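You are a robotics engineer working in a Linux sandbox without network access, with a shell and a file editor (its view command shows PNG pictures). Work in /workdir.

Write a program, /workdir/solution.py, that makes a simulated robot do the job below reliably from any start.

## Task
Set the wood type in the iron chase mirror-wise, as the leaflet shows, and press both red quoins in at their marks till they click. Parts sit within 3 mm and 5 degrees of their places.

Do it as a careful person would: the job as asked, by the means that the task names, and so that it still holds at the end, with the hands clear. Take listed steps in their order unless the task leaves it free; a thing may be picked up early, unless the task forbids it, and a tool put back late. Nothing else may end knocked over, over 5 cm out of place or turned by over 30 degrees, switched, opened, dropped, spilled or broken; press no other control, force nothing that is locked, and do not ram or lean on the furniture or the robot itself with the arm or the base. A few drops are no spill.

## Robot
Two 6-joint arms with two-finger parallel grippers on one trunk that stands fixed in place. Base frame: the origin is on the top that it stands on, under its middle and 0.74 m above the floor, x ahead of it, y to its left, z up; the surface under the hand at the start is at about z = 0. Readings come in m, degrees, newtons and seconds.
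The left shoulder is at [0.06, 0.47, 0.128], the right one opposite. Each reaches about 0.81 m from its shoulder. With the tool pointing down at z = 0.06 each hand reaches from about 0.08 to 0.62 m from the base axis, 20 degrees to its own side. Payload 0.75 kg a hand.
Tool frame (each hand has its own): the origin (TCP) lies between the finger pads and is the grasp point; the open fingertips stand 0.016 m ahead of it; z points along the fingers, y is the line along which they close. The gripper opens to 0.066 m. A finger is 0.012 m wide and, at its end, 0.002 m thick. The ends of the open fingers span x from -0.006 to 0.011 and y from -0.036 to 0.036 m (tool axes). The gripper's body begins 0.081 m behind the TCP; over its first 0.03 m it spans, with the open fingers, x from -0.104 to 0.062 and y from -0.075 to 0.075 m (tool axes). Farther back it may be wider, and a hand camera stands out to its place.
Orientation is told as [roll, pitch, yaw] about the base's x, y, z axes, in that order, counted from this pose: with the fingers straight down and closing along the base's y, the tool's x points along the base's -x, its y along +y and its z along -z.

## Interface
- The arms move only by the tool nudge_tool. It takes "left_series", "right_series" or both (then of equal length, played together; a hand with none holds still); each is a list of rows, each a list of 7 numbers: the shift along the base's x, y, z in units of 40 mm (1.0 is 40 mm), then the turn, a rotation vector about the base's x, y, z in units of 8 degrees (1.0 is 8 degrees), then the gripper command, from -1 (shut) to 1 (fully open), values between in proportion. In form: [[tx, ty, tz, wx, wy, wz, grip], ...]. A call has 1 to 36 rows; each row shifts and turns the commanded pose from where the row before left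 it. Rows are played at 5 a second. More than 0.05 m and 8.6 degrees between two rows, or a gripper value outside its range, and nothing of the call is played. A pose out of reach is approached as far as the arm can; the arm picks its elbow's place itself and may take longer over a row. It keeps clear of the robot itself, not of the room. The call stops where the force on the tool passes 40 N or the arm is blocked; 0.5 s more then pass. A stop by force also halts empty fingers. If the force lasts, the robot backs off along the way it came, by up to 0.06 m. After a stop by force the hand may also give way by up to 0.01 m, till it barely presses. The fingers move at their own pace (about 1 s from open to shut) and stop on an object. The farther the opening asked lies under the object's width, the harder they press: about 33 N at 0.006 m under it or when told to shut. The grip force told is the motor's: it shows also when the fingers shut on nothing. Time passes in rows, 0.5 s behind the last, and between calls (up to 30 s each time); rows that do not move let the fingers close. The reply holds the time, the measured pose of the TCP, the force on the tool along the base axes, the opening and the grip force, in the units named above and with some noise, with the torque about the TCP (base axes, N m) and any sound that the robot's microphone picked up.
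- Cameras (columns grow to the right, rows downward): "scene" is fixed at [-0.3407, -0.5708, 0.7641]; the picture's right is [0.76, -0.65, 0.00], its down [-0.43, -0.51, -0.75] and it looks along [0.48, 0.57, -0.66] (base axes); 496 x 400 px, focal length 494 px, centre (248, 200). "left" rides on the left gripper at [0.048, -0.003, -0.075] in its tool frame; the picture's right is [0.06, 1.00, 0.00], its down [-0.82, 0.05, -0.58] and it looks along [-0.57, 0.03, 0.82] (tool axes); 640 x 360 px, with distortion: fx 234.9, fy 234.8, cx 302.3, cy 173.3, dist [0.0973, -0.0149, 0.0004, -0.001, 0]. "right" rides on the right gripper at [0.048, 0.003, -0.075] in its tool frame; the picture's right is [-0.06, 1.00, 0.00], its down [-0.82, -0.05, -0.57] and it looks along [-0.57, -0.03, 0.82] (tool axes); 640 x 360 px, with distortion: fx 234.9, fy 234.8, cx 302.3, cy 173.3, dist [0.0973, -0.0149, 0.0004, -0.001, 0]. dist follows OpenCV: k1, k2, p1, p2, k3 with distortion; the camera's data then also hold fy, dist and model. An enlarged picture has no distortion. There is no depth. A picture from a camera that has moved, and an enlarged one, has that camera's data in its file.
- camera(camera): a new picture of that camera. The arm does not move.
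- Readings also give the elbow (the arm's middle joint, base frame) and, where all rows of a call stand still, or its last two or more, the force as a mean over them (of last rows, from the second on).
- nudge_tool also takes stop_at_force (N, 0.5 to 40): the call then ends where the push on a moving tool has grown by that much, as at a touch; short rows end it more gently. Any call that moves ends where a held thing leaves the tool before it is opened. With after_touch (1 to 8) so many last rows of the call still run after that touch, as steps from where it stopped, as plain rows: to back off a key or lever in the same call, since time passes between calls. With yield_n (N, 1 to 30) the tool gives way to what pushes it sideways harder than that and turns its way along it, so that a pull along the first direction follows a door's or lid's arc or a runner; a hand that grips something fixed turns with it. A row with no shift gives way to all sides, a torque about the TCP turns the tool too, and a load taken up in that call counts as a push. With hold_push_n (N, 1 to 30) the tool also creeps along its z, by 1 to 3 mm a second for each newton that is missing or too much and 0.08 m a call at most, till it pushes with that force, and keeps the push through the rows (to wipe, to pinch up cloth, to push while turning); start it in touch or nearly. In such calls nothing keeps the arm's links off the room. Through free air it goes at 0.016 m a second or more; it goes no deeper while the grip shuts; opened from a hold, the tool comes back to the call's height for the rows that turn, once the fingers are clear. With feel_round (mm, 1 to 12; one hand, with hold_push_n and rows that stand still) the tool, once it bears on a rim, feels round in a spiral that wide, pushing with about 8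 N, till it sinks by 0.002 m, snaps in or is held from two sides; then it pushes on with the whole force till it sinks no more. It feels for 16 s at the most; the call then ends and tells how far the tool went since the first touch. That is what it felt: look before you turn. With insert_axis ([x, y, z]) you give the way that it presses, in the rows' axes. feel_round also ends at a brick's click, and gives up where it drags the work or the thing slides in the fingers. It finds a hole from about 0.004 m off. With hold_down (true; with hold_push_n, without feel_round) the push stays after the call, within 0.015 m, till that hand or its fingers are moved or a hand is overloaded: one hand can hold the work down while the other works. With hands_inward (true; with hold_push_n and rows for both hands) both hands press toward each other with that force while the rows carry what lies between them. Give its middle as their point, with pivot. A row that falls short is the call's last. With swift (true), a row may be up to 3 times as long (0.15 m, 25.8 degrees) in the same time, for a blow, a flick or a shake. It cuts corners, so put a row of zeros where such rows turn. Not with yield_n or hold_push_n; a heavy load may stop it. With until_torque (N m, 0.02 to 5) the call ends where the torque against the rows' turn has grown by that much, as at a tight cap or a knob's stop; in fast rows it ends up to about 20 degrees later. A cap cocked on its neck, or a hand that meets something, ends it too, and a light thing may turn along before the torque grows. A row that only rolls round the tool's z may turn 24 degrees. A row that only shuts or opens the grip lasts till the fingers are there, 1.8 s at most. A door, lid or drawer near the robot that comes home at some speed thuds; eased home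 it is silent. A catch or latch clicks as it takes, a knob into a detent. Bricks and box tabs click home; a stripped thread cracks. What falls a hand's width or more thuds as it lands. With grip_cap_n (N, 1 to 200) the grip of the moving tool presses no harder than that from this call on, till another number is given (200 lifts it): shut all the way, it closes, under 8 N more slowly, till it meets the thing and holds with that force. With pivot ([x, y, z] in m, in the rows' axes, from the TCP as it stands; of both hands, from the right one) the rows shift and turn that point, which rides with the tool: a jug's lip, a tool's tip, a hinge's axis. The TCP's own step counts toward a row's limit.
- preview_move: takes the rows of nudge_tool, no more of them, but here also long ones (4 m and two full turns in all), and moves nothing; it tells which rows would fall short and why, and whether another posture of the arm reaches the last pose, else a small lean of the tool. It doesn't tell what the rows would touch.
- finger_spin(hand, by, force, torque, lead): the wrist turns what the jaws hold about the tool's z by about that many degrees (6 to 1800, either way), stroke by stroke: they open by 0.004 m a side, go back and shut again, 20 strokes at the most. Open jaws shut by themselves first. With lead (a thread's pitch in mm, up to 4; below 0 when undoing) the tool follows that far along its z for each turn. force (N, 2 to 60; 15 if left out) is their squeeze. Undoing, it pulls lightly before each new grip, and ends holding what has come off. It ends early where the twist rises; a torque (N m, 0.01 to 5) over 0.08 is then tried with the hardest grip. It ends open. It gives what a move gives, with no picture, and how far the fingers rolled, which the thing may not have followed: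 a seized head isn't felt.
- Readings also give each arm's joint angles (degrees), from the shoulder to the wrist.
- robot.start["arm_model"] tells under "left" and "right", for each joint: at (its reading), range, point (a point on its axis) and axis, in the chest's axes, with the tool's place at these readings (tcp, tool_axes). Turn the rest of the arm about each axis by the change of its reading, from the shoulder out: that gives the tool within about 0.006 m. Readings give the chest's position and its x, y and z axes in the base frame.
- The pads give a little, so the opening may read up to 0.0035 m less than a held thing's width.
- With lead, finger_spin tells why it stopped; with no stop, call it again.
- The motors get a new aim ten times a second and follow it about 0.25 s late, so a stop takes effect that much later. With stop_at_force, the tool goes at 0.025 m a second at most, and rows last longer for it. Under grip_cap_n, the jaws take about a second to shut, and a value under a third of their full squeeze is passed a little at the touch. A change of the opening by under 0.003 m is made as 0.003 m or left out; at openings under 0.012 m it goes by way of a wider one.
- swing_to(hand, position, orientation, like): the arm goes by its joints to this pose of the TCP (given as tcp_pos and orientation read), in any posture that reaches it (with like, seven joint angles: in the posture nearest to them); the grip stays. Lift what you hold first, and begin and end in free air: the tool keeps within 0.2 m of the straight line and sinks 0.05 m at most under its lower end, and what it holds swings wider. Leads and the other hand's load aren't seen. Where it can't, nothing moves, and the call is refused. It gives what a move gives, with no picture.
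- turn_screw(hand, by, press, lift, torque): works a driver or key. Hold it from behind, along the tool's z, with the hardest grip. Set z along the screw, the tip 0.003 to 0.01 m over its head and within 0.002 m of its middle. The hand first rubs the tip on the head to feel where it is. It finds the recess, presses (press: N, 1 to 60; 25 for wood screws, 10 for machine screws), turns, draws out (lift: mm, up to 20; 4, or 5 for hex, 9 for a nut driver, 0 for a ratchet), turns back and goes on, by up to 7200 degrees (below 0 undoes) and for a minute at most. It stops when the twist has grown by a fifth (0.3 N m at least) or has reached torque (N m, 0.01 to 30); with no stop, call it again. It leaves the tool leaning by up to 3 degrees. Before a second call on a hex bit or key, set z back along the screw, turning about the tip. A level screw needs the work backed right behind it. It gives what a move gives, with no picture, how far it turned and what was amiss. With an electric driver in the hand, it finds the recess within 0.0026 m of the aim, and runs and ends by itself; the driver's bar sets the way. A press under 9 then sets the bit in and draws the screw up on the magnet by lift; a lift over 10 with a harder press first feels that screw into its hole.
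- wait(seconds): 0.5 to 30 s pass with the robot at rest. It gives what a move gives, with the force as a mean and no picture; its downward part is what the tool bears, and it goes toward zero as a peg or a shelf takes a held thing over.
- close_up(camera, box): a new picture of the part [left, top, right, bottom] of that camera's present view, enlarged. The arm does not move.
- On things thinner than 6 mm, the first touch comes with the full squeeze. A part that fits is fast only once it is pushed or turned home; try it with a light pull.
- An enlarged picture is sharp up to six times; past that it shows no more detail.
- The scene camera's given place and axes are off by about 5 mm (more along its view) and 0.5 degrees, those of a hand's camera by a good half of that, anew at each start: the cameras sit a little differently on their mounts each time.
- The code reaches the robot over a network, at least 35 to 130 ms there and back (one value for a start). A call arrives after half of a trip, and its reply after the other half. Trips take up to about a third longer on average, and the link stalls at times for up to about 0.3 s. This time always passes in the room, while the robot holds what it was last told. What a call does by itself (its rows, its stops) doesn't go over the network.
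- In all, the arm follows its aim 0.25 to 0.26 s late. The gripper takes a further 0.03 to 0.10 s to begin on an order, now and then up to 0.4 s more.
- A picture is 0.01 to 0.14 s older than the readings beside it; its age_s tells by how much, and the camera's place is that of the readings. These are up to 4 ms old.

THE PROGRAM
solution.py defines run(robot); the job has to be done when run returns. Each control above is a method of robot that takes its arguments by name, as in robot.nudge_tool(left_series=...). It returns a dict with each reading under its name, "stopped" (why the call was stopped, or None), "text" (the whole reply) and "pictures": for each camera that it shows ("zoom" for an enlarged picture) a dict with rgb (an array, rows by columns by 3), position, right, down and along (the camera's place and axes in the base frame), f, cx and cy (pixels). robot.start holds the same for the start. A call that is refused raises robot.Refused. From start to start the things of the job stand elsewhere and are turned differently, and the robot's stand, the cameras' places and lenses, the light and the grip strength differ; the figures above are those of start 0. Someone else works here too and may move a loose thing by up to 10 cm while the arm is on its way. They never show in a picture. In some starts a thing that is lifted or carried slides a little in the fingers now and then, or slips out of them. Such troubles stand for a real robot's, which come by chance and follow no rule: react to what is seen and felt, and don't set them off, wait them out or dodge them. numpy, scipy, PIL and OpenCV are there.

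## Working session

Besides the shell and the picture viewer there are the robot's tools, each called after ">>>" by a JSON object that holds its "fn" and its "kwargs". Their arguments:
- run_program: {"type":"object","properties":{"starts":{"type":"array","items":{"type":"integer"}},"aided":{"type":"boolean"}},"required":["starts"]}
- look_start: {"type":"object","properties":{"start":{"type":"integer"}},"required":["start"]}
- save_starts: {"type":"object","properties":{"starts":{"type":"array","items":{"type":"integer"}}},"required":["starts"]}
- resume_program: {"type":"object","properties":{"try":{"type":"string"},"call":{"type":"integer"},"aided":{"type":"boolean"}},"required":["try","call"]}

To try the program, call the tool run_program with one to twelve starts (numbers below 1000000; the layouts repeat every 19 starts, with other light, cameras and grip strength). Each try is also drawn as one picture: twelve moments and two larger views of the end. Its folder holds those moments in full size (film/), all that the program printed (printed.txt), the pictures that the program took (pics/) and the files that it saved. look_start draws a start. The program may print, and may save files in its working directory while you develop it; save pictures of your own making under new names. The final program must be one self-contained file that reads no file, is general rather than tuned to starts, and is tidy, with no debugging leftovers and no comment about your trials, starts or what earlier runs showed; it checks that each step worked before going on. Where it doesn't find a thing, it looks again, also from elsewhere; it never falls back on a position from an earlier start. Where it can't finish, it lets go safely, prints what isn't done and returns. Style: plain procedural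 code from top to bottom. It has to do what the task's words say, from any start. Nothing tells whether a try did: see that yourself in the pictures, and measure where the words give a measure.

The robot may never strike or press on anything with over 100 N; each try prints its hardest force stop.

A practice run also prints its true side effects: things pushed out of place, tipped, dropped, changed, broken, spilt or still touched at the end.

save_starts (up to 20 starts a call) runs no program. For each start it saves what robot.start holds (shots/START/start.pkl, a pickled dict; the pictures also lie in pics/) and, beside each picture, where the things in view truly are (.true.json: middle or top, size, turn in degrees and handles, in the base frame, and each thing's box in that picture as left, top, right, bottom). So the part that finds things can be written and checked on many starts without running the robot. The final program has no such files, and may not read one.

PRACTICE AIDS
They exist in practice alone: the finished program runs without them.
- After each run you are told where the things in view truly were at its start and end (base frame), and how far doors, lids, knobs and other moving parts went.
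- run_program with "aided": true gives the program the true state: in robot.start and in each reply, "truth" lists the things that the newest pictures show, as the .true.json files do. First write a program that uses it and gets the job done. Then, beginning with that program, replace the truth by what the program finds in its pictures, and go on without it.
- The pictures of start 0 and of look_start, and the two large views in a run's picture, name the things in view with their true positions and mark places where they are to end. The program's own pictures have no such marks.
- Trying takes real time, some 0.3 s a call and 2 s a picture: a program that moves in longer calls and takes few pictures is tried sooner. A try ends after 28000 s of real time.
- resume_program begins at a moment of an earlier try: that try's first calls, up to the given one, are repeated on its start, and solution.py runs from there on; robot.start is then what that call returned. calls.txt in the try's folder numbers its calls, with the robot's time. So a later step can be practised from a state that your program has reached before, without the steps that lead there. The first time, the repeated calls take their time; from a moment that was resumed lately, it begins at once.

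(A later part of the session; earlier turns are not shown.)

```bash
cd /workdir && ls && cat dev/build.sh && wc -l src/*.py && ls runs | tail -5
```

```text
__pycache__
dev
fallback_v1.py
final_v1.py
pics
runs
shots
solution.py
src
src_v1
src_v10
src_v11
src_v2
src_v3
src_v4
src_v5
src_v6
src_v7
src_v8
src_v9
start0
view
#!/bin/bash
# build.sh [tail file]: joins the sources; with a tail file the result is a development build
cd /workdir; cat src/[a-y]_*.py > dev/sol.py
if [ -n "$1" ]; then cat dev/sol.py $1 > solution.py; else grep -vE '^\s+(note|trace|tell)\(' dev/sol.py | sed 's/, hit=hit//' > solution.py; fi
python3 -m py_compile solution.py
    83 src/a_head.py
   235 src/b_arm.py
   263 src/c_see.py
   170 src/d_chase.py
   389 src/e_parts.py
   298 src/f_plan.py
   175 src/g_hand.py
   240 src/h_set.py
   242 src/i_run.py
  2095 total
054_start6039
054_start6040
054_start6049
055_start6031
056_start6049
```

```bash
cd /workdir && cat src/f_plan.py src/i_run.py
```

```text
# ---------------------------------------------------------------- planning

HOVER = 45          # how far above its grip the hand comes and goes
PASSING = 36        # how far the jaws open when a part is passed from hand to hand
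OWN_ROOM = 150      # how far from the axis of its own base an arm holds a lifted part at least
SIDE = 730          # how far the robot may go to either side of the chase, clear of the room's walls
DETOURS = (None, (480, 25), (400, 25), (320, 25), (400, 80), (280, 80), (480, 40, 18), (360, 80, 18))
FINGER_POINTS = np.array([(x, y, z) for z in (0, 5, 10, 16, 23, 32, 45, 60)
                          for x in np.linspace(-5 - 0.36 * z, 5 + 0.2 * z, 3) for y in (0.1 * z, 2 + 0.45 * z)]
                         + [(27, 24, 61), (-32, 36, 75), (18, 30, 84)])
BODY_POINTS = np.array([(x, y * side, z) for side in (1, -1) for x, y, z in (
    (62, 21, 79), (75, 21, 98), (75, 21, 140), (25, 75, 97), (-35, 75, 97), (25, 75, 130), (-35, 75, 130),
    (-72, 45, 97), (-108, 18, 97), (-108, 18, 135), (30, 35, 190), (-30, 35, 190), (30, 30, 250), (-30, 30, 250))])


def hand_points(opening):
    finger = FINGER_POINTS + Y * opening / 2
    return np.r_[finger, finger * (1, -1, 1), BODY_POINTS]


def stacked(solids):
    return np.array([np.resize(solid, (10, 4)) for solid in solids])


def clearance(points, solids):
    """For each point, how far it is from the nearest of the stacked solids at least."""
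    return (solids[..., :3] @ points.T - solids[..., 3:]).max(1).min(0)


def room_without(job, part):
    """The solids that the hand has to keep off while it deals with this part."""
    sides = [prism(rect(-900, 900, y, y + 500), 0, 900, shift(y=job.chase[1, 3]))[0] for y in (SIDE, -SIDE - 500)]
    return stacked(solids_of(other for other in job.parts if other is not part) + grown([job.leaflet], 8) + sides
                   + [moved(job.chase, solid) for solid in CHASE.solids] + grown(TRUNK, 10))


def hand_room(hand, opening, room):
    points = apply(hand, hand_points(opening))
    body = len(BODY_POINTS)
    gaps = clearance(points, room)
    return min(gaps[:-body].min(), gaps[-body:].min() - 7, points[-body:, 2].min() - 7)


def trunk_room(hand, opening):
    return clearance(apply(hand, hand_points(opening)), stacked(TRUNK)).min()


def awkwardness(arm, hand):
    """How badly a pose suits the arm; infinite where it is out of reach."""
    q = joints_to(arm, shift(z=HOVER) @ hand)
    if not in_range(arm, q, 4.5 * DEG):
        return np.inf
    _, _, elbow, _, pitch, roll = q / DEG
    excess = np.array([(55 - elbow) / 12, (35 - pitch) / 12, (pitch - 105) / 8, (abs(roll) - 145) / 12,
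                       tilt_of(hand) / DEG / 22])
    return (excess.clip(0) ** 2).sum()


def cost_at(arm, hand, opening, room):
    cost = awkwardness(arm, hand)
    if cost == np.inf:
        return cost
    gap = hand_room(hand, opening, room)
    return cost + (max(0, 11 - gap) / 4) ** 2 if gap > 1 else np.inf


def route(job, arm, goal, detours):
    """The stops of a way through free air to the goal: drawn in, lifted and swung off the trunk as need be."""
    room = room_without(job, arm.load and arm.load.part)

    def gap(hand):
        gaps = [hand_room(hand, arm.opening if arm.load is None else arm.width, room)]
        if arm.load:
            points = apply(hand @ inv(arm.load.grip), part_points(arm.load.part.kind))
            gaps += [clearance(points, room).min(), points[:, 2].min()]
        return min(gaps)

    def ease(hand):
        spare = trunk_room(hand, arm.width)
        midway = min(apart(hand, end)[0] for end in (arm.hand, goal)) > 90
        return min(gap(hand), spare / 30) if midway and spare < 30 else gap(hand)

    def drawn_in(hand, reach, lift, swing=0):
        line = (hand[:3, 3] - arm.shoulder) * (1, 1, 0)
        radius = np.linalg.norm(line)
        swung = shift(*arm.shoulder) @ turn(Z * arm.side * swing * DEG) @ shift(*-arm.shoulder)
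        return swung @ shift(*line * (np.clip(radius, 240, reach) / radius - 1) + Z * lift) @ hand

    enough = min(9, gap(arm.hand) - 1, gap(goal) - 1)
    best = (-np.inf, [goal])
    for detour in detours:
        stops = [drawn_in(hand, *detour) for hand in (arm.hand, goal) if detour] + [goal]
        if all(within_reach(arm, stop) for stop in stops):
            least = min(ease(hand_at(arm, q)) for start, end in zip([arm.hand] + stops, stops)
                        for q in path(arm, start, end, 70))
            if least >= enough:
                return stops
            best = max(best, (least, stops), key=lambda one: one[0])
    return best[1]


def go_round(job, arm, goal):
    """Takes the hand to the goal through free air; after a way that has failed, by a wider one."""
    stops = route(job, arm, goal, DETOURS[arm.setbacks % len(DETOURS):])
    arm.setbacks += 1
    for stop in stops:
        move(arm, stop, 120 if arm.load else 200)
    arm.setbacks = 0


def travel(job, arm, goal):
    """Takes the hand to the goal, once the other hand is out of the way."""
    for other in job.arms:
        if other is not arm and apart(other.hand, station(other, *REST))[0] > 30:
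            go_round(job, other, station(other, *REST))
    go_round(job, arm, goal)


def allowed(arm, hand, opening):
    """Whether the robot, which keeps clear of itself, lets the hand go there."""
    if trunk_room(hand, opening) > 40:
        return True
    line = (hand[:3, 3] - arm.shoulder) * (1, 1, 0)
    stops = [shift(*line * (300 / np.linalg.norm(line) - 1) + Z * 90) @ hand, shift(z=HOVER) @ hand, hand]
    aims = [tool_at(arm, q) for start, end in zip([arm.hand] + stops, stops) for q in path(arm, start, end, 500)]
    rows = [row[:6] + [2 * opening / OPEN - 1] for row in rows_for(arm, aims, 10)]
    return 'short' not in arm.robot.preview_move(**{arm.name + '_series': rows})['text']


def span(kind, grip):
    """The part's width between the jaws."""
    return abs(grip[:3, 1]) @ kind.size


def open_for(kind, grip):
    return min(span(kind, grip) + 14, OPEN)


def setting_grips(kind):
    """The grips (the hand in the part's frame) with which a part can go into the chase."""
    height = 14 if kind is QUOIN else kind.size[2] / 2 - 0.5
    leans = (0, 10, -10) + (20, -20) * (kind is not QUOIN and kind is not THICK)
    return [shift(z=height + 0.04 * abs(lean)) @ turn(Z * yaw) @ turn(Y * lean * DEG)
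            for yaw in (0, np.pi) for lean in leans]


def lies_flat(kind, pose):
    """Whether the part is a reglet on its side, which one hand alone cannot stand up."""
    return kind.long and abs(pose[2, 2]) < 0.5


def moving_grips(kind, pose, depth):
    """The grips, this far below its top at the most, with which a part can be lifted from wherever it lies."""
    grips = []
    up = nearest_axis(pose[2, :3])
    half = abs(up) @ kind.size / 2
    height, leans = max(2 * half - depth, half, 7.5), (0, 15, -15, -27, 38, -36, 47)
    if lies_flat(kind, pose):
        height, leans = 3, leans[:3]
    for jaws in (X, Y, Z, -X, -Y, -Z):
        if abs(jaws) @ kind.size < 50 and jaws @ up == 0:
            square = shift(*up * (height - half)) @ kind.middle
            square[:3, :3] = np.c_[np.cross(jaws, up), jaws, up]
            grips += [square @ turn(Y * lean * DEG) for lean in leans]
    return grips


def uprightness(kind, pose):
    """The part's pose, told in that one of its like-looking ways which stands most upright."""
    return max((pose @ half for half in kind.turns), key=lambda T: round(T[2, 2], 3))


def free_rests(job, kind, room, count, up):
    """Poses on free table in which a part could be put down, each with a cost for being cramped.

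    The part either keeps this one of its directions up, or is turned a quarter toward upright.
    """
    faces = [turn(axis * np.pi / 2) for axis in (0 * X, X, -X, Y, -Y, 2 * Y)]
    now = max(faces, key=lambda face: face[2, :3] @ up)
    faces = [grounded(kind, face @ inv(kind.middle)) for face in faces
             if face is now or 0.5 < face[2, 2] - now[2, 2] < 1.5]
    points = part_points(kind)
    for _ in range(12 * count):
        x, y, yaw = job.dice.uniform(30, 480), job.dice.normal(0, 170), job.dice.uniform(-np.pi, np.pi)
        pose = upright(x, y, 0, yaw) @ faces[job.dice.integers(len(faces))]
        corners = apply(pose, points)
        gap = clearance(corners, room).min()
        if gap > 12 and corners[:, 0].min() > 0 and abs(y) < 450:
            yield pose, (max(0, 28 - gap) / 10) ** 2
            count -= 1
            if not count:
                return


def endings_for(job, kind, place, tilt=0, failed=()):
    """The arms and grips that can hold a part at this place in the chase, also when tilted; the best first."""
    outside = stacked(grown([job.leaflet], 15) + grown(TRUNK, 32))
    endings = []
    for arm in job.arms:
        for grip in setting_grips(kind):
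            cost = (cost_at(arm, job.chase @ place @ grip, span(kind, grip) + 5, outside)
                    + awkwardness(arm, job.chase @ turn(-X * tilt) @ place @ grip))
            endings += [(cost + distrust(failed, arm, grip), arm, grip, half) for half in kind.turns[:2]]
    return sorted(endings, key=lambda ending: ending[0])


def distrust(failed, arm, grip):
    """A cost for an arm and a grip with which more than one of these steps has failed."""
    return 5 * max(0, sum(step.arm is arm and apart(step.grip, grip)[1] < 3 * DEG for step in failed) - 1)


def plan(job, part, endings, failed):
    """The next step for a part: an arm, a grip, and a pose on the table if it has to be put down on its way."""
    kind = part.kind
    part.pose = uprightness(kind, part.pose)
    room = room_without(job, part)

    def straight_in(pose, ask):
        best = Record(cost=np.inf)
        for cost, arm, grip, half in endings if pose[2, 2] > 0.98 else ():
            if cost < best.cost:
                hand, opening = pose @ half @ grip, open_for(kind, grip)
                cost += cost_at(arm, hand, opening, room)
                if cost < best.cost and (allowed(arm, hand, opening) if ask else trunk_room(hand, opening) > 32):
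                    best = Record(cost=cost, arm=arm, grip=grip, opening=opening, half=half, rest=None)
        return best

    def outlook(pose):
        if pose[2, 2] > 0.98:
            return min(straight_in(pose, False).cost, 25 + abs(pose[1, 3]) / 40)
        righting = [cost_at(arm, pose @ grip, open_for(kind, grip), room) for grip in moving_grips(kind, pose, 13)
                    if tilt_of(grip) < tilt_of(pose) - 25 * DEG for arm in job.arms]
        return 32 - 20 * pose[2, 2] + min(righting + [18])

    best = straight_in(part.pose, True)
    if best.cost < 6:
        return best
    for spare, depth, brush in ((14, 13, 0), (7, 8, 0), (5, 7, 2)):
        picks = [(cost_at(arm, part.pose @ grip, span(kind, grip) + spare, room - (0, 0, 0, brush))
                  + distrust(failed, arm, grip), arm, grip)
                 for arm in job.arms for grip in moving_grips(kind, part.pose, depth)]
        picks = [(cost, arm, grip) for cost, arm, grip in sorted(picks, key=lambda pick: pick[0])
                 if cost < np.inf and allowed(arm, part.pose @ grip, span(kind, grip) + spare)]
        if picks and lies_flat(kind, part.pose):
            cost, arm, grip = picks[0]
            return Record(cost=cost, arm=arm, grip=grip, opening=span(kind, grip) + spare, half=np.eye(4), rest=None)
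        rests = [(cramp + 5 + outlook(pose), pose)
                 for pose, cramp in free_rests(job, kind, room, 400 * bool(picks), part.pose[2, :3])]
        for ahead, pose in sorted(rests, key=lambda rest: rest[0]):
            for cost, arm, grip in picks:
                if cost + ahead >= best.cost:
                    break
                put = way_down(arm, kind, grip, pose, room)
                if cost + ahead + put.cost < best.cost:
                    best = Record(cost=cost + ahead + put.cost, arm=arm, grip=grip, opening=span(kind, grip) + spare,
                                  half=np.eye(4), rest=put)
        if best.cost < np.inf:
            return best
    part.barred = True
    raise Trouble('no hand can get at the %s' % kind.name)


def way_down(arm, kind, grip, pose, room):
    """How to let go of a part so that it comes to lie in this pose; it may tip the last few degrees."""
    best = Record(cost=np.inf)
    lean = np.arctan2(-(pose @ grip)[2, 0], (pose @ grip)[2, 2]) / DEG
    if abs((pose @ grip)[2, 1]) > 0.1:
        return best
    for tip in (0, 8, 15) if abs(lean) > 30 else (0,):
        if -40 < lean - tip * np.sign(lean) < 52:
            release = grounded(kind, pose @ grip @ turn(-Y * tip * np.sign(lean) * DEG) @ inv(grip))
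            hand, opening = release @ grip, open_for(kind, grip)
            cost = cost_at(arm, hand, opening, room) + (tip / 10) ** 2
            if cost < best.cost and trunk_room(hand, opening) > 32:
                best = Record(cost=cost, pose=pose, release=release)
    return best


def meeting(job, giver, taker):
    """Where, over free table, a reglet is best held out edge up, and the two grips: a hand on either slope of it."""
    kind, room = giver.load.part.kind, room_without(job, giver.load.part)
    helds = [half @ giver.load.grip for half in kind.turns if (half @ giver.load.grip)[1, 2] > 0.5]
    grips = [shift(60 * end, 0, 5) @ turn(Y * end * 20 * DEG) @ turn(Z * yaw) for end in (1, -1) for yaw in (0, np.pi)]
    best = Record(cost=np.inf)
    for rest, cramp in free_rests(job, kind, room, 400, Z):
        pose = shift(z=70) @ rest @ turn(X * np.pi / 4)
        for held, grip in ((held, grip) for held in helds for grip in grips):
            wrists = apply(pose @ held, PALM * Z) - apply(pose @ grip, PALM * Z)
            if giver.side * wrists[1] > 120 and held[0, 2] * grip[0, 3] < 5:
                cost = cramp + sum(cost_at(arm, pose @ hand, PASSING, room) + 50 * (trunk_room(pose @ hand, OPEN) < 50)
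                                   for arm, hand in ((giver, held), (taker, grip)))
                if cost < best.cost:
                    best = Record(cost=cost, pose=pose, held=held, grip=grip)
    if best.cost == np.inf:
        raise Trouble('there is no room to pass the %s from hand to hand' % kind.name)
    return best


# ---------------------------------------------------------------- the job

def new_slot(kind, home, after, short, low, tilt=0, gap=3.5, lean=0, rock=0):
    """Where a part belongs in the chase, and how it goes in after those of the given slots.

    It comes down this much short of its place and a gap to the right of it, till its left end is this
    low over the floor. Tilted (degrees), it rests with its right end on the rim while it slides left.
    It leans (N) on what lies beyond it, and is rocked back (degrees) to give the far finger room.
    """
    return Record(kind=kind, home=home, after=after, short=short, low=low, tilt=tilt * DEG, gap=gap, lean=lean,
                  rock=rock * DEG, part=None, tries=0, failed=[])


def new_row(kinds, far, short):
    left, slots = BREADTH, []
    for kind in kinds:
        home = upright(far - TYPE_LENGTH / 2, left - 0.25 - kind.size[0] / 2, 0, -np.pi / 2)
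        slots.append(new_slot(kind, home, slots[-1:], short, 14 if len(slots) == len(kinds) - 1 else 2.5))
        left -= kind.size[0] + 0.25
    return slots


def new_stages():
    """The slots in the leaflet's order, in groups that are filled and then pushed home together."""
    first, thin, second, thick, quoins = DEPTH - np.cumsum([0, TYPE_LENGTH, THIN.size[1], TYPE_LENGTH, THICK.size[1]])
    row = new_row(FIRST_ROW, first, 6.5)
    groups = (row + [new_slot(THIN, upright((thin + second) / 2, 0, 0, -np.pi / 2), row, 9, 0, 3.3, 6)],
              new_row(SECOND_ROW, second, 9),
              [new_slot(THICK, upright((thick + quoins) / 2, 0, 0, -np.pi / 2), [], 5, 0, 3.3, 6, 1, 8)],
              [new_slot(QUOIN, shift((quoins - DEPTH) / 2, y), [], 0, 2, 6.5, 3.5, 1) for y in (MARK, -MARK)])
    return [Record(slots=slots, pushes=4, measured=True) for slots in groups]


def look_round(job, spot):
    """Wide views of the table round this spot."""
    arm = min(job.arms, key=lambda arm: np.linalg.norm((spot - arm.shoulder)[:2]))
    line = spot - arm.shoulder
    bearing, radius = -arm.side * np.arctan2(line[1], line[0]) / DEG, np.hypot(*line[:2])
    views = []
    for roll, aside, short in ((0, 0, 0), (90, 0, 0), (-90, 0, 0), (0, 0, 90), (45, -70, -30), (-45, 70, -30)):
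        distance = np.clip(radius - short, 190, 480)
        hand = station(arm, bearing + aside / distance / DEG, distance, 170, roll)
        if cost_at(arm, shift(z=-HOVER) @ hand, OPEN, room_without(job, None)) < 20 and trunk_room(hand, OPEN) > 40:
            arm.opening = OPEN
            travel(job, arm, hand)
            views.append(look(arm))
    return views


def find_again(job, lost):
    """Seeks a part round the place where it was lost; over other things, it may have come to lie on them."""
    spot = middle_of(lost.kind, lost.pose)
    views = look_round(job, spot)
    below = apply(lost.pose, part_points(lost.kind)) * (1, 1, 0) + 5 * Z
    if views and lost.sure and clearance(below, stacked(in_the_way(job, lost))).min() < 10:
        find_perched(job, views, lost.kind, spot)
    for level in (0, FLOOR):
        find_parts(job, views, lost.kind, level)


def choose(job, slot):
    """A loose part that is of the slot's kind, or else the likeliest to be; looks for more where there is none."""
    kind = slot.kind
    while job.lost:
        find_again(job, job.lost.pop())
    while True:
        loose = [part for part in job.parts if not (part.slot or part.barred) and part.kind.colour == kind.colour]
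        fitting = [part for part in loose if part.kind is kind]
        if fitting:
            return min(fitting, key=lambda part: apart(part.pose, job.chase @ slot.home)[0])
        doubtful = [(max(part.rivals.get(kind.name, 0), 1) / part.merit, part) for part in loose
                    if not part.sure and part.kind.long == kind.long and part.pose[2, 2] > 0.9]
        likeness, part = max(doubtful, key=lambda one: one[0], default=(0, None))
        if likeness > 0.3 * len(job.surveys):
            part.kind = kind
            return part
        if not job.surveys:
            raise Trouble('the %s is nowhere to be seen' % kind.name)
        aside = job.surveys.pop()
        for arm in job.arms:
            arm.opening = OPEN
            travel(job, arm, station(arm, *REST))
            views = survey(arm, aside)
            for level in (0, FLOOR):
                find_parts(job, views, kind, level)


def recover(job, on_the_spot=False):
    """Leaves both hands empty and in free air; what they hold goes to a free place, or down on the spot."""
    for arm in job.arms:
        load = arm.load
        if load and arm.width < span(load.part.kind, load.grip) - 4:
            load.part.pose, arm.load = arm.hand @ inv(load.grip), None
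            lose(job, load.part)
        if arm.load and on_the_spot:
            lay_down(job, arm)
        if arm.load is None and 1 < arm.width < 50 and arm.opening == 0:
            set_jaws(arm, arm.width + 6)
        if arm.hand[2, 3] < 55:
            rise(arm, 60 - arm.hand[2, 3], 40)
        if arm.load:
            kind, room = load.part.kind, room_without(job, load.part)
            rests = [way_down(arm, kind, load.grip, pose, room) for pose, _ in
                     free_rests(job, kind, room, 400, load.grip[:3, 2])]
            rest = min(rests, key=lambda rest: rest.cost)
            if rest.cost == np.inf:
                raise Trouble('there is no room to put the %s down' % kind.name)
            put_down(job, arm, rest)


def stands_ready(job, part, slot):
    """Whether a loose part already stands in the chase as it would after being set down there."""
    place = nearest_like(part.kind, place_of(job, part), slot.home)
    x, y, z = (place - slot.home)[:3, 3]
    return -slot.short - 9 < x < 3 and abs(y) < 10 and abs(z) < 3 and apart(place, slot.home)[1] < 10 * DEG


def fill(job, slot):
    """Brings a part for this slot one step nearer to it."""
    part = choose(job, slot)
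    if part.kind is not QUOIN and stands_ready(job, part, slot):
        part.pose = job.chase @ standing(part.kind, nearest_like(part.kind, place_of(job, part), slot.home))
        slot.part, part.slot = part, slot
        inspect(job, [slot])
        return
    endings = endings_for(job, part.kind, way_in(job, slot)[0], slot.tilt, slot.failed)
    step = plan(job, part, endings, slot.failed)
    tell(part, step)
    slot.failed.append(step)
    part.pose = part.pose @ step.half
    pick_up(job, part, step)
    if step.rest:
        put_down(job, step.arm, step.rest)
    elif lies_flat(part.kind, part.pose):
        hand_over(job, step.arm)
    else:
        insert(job, step.arm, slot)
    slot.failed.pop()


def next_step(job):
    """Does the first thing that is missing; tells whether there was any that is still worth trying."""
    for stage in job.stages:
        for slot in stage.slots:
            if slot.part is None:
                slot.tries += 1
                if slot.tries <= 12:
                    fill(job, slot)
                return slot.tries <= 12
        if not stage.measured:
            inspect(job, stage.slots)
            stage.measured = True
            return True
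        last = stage.slots[-1]
        on_rim = last.kind.long and abs(place_of(job, last.part)[1, 3]) > 3
        short = [slot for slot in stage.slots if slot.kind is not QUOIN and shortfall(job, slot) > 2]
        if stage.pushes and (on_rim or short):
            stage.measured, stage.pushes = False, stage.pushes - 1
            if on_rim:
                push_in(job, last.part)
            else:
                push_home(job, [last] if last.kind is THIN else short)
                for slot in short:
                    slot.part.pose = shift(*job.chase[:3, 0] * shortfall(job, slot)) @ slot.part.pose
            return True
    return False


def get_bearings(job, aside):
    """Finds the chase, the leaflet and the parts, and how the cameras and the joints err.

    The views are taken this many degrees aside of their usual places.
    """
    for arm in job.arms:
        calibrate_camera(arm)
    job.views, job.sightings = [view for arm in job.arms for view in survey(arm, aside)], []
    find_chase(job)
    for arm in job.arms:
        arm.elbow_room = SIDE - 30 + arm.side * job.chase[1, 3]
        calibrate_arm(job, arm, aside / 2)
    find_leaflet(job)
    find_parts(job, job.views)


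def set_forme(job):
    """Works on while there is something to do; after any trouble it empties its hands and takes stock anew."""
    attempts = 0
    for _ in range(120):
        try:
            attempts += 1
            recover(job, on_the_spot=attempts > 5)
            attempts = 0
            if not next_step(job):
                return
        except Trouble as trouble:
            job.trouble = trouble


def wind_up(job):
    """Empties the hands, takes a last look at the forme and draws the arms back."""
    for on_the_spot in (False, False, True, True):
        try:
            recover(job, on_the_spot)
            for stage in job.stages:
                inspect(job, [slot for slot in stage.slots if slot.part and slot.kind.size[1] == TYPE_LENGTH])
            for arm in job.arms:
                travel(job, arm, station(arm, *REST))
            return
        except Trouble as trouble:
            job.trouble = trouble


def faults(job):
    """What the forme still lacks."""
    result = []
    for slot in (slot for stage in job.stages for slot in stage.slots):
        distance, angle = apart(place_of(job, slot.part), slot.home) if slot.part else (np.inf, 0)
        if distance > 3 or angle > 5 * DEG:
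            result.append('the %s is not in its place' % slot.kind.name)
    locked = job.sounds.count('snap') - job.sounds.count('pop')
    return result + ['%d of the 2 quoins clicked home' % locked] * (locked < 2)


def run(robot):
    sounds = []
    job = Record(arms=[new_arm(robot, 'left', 1, sounds), new_arm(robot, 'right', -1, sounds)], sounds=sounds,
                 parts=[], lost=[], stages=new_stages(), surveys=[2, 6], dice=np.random.default_rng(0), trouble=None)
    for aside in (0, 4, 8):
        try:
            get_bearings(job, aside)
            break
        except Trouble as trouble:
            job.trouble = trouble
    else:
        print('Not done, no part is set: %s.' % job.trouble)
        return
    set_forme(job)
    wind_up(job)
    if faults(job):
        print('Not done: %s. The last trouble: %s.' % ('; '.join(faults(job)), job.trouble))
    else:
        print('The forme is set, and both quoins have clicked home.')
```

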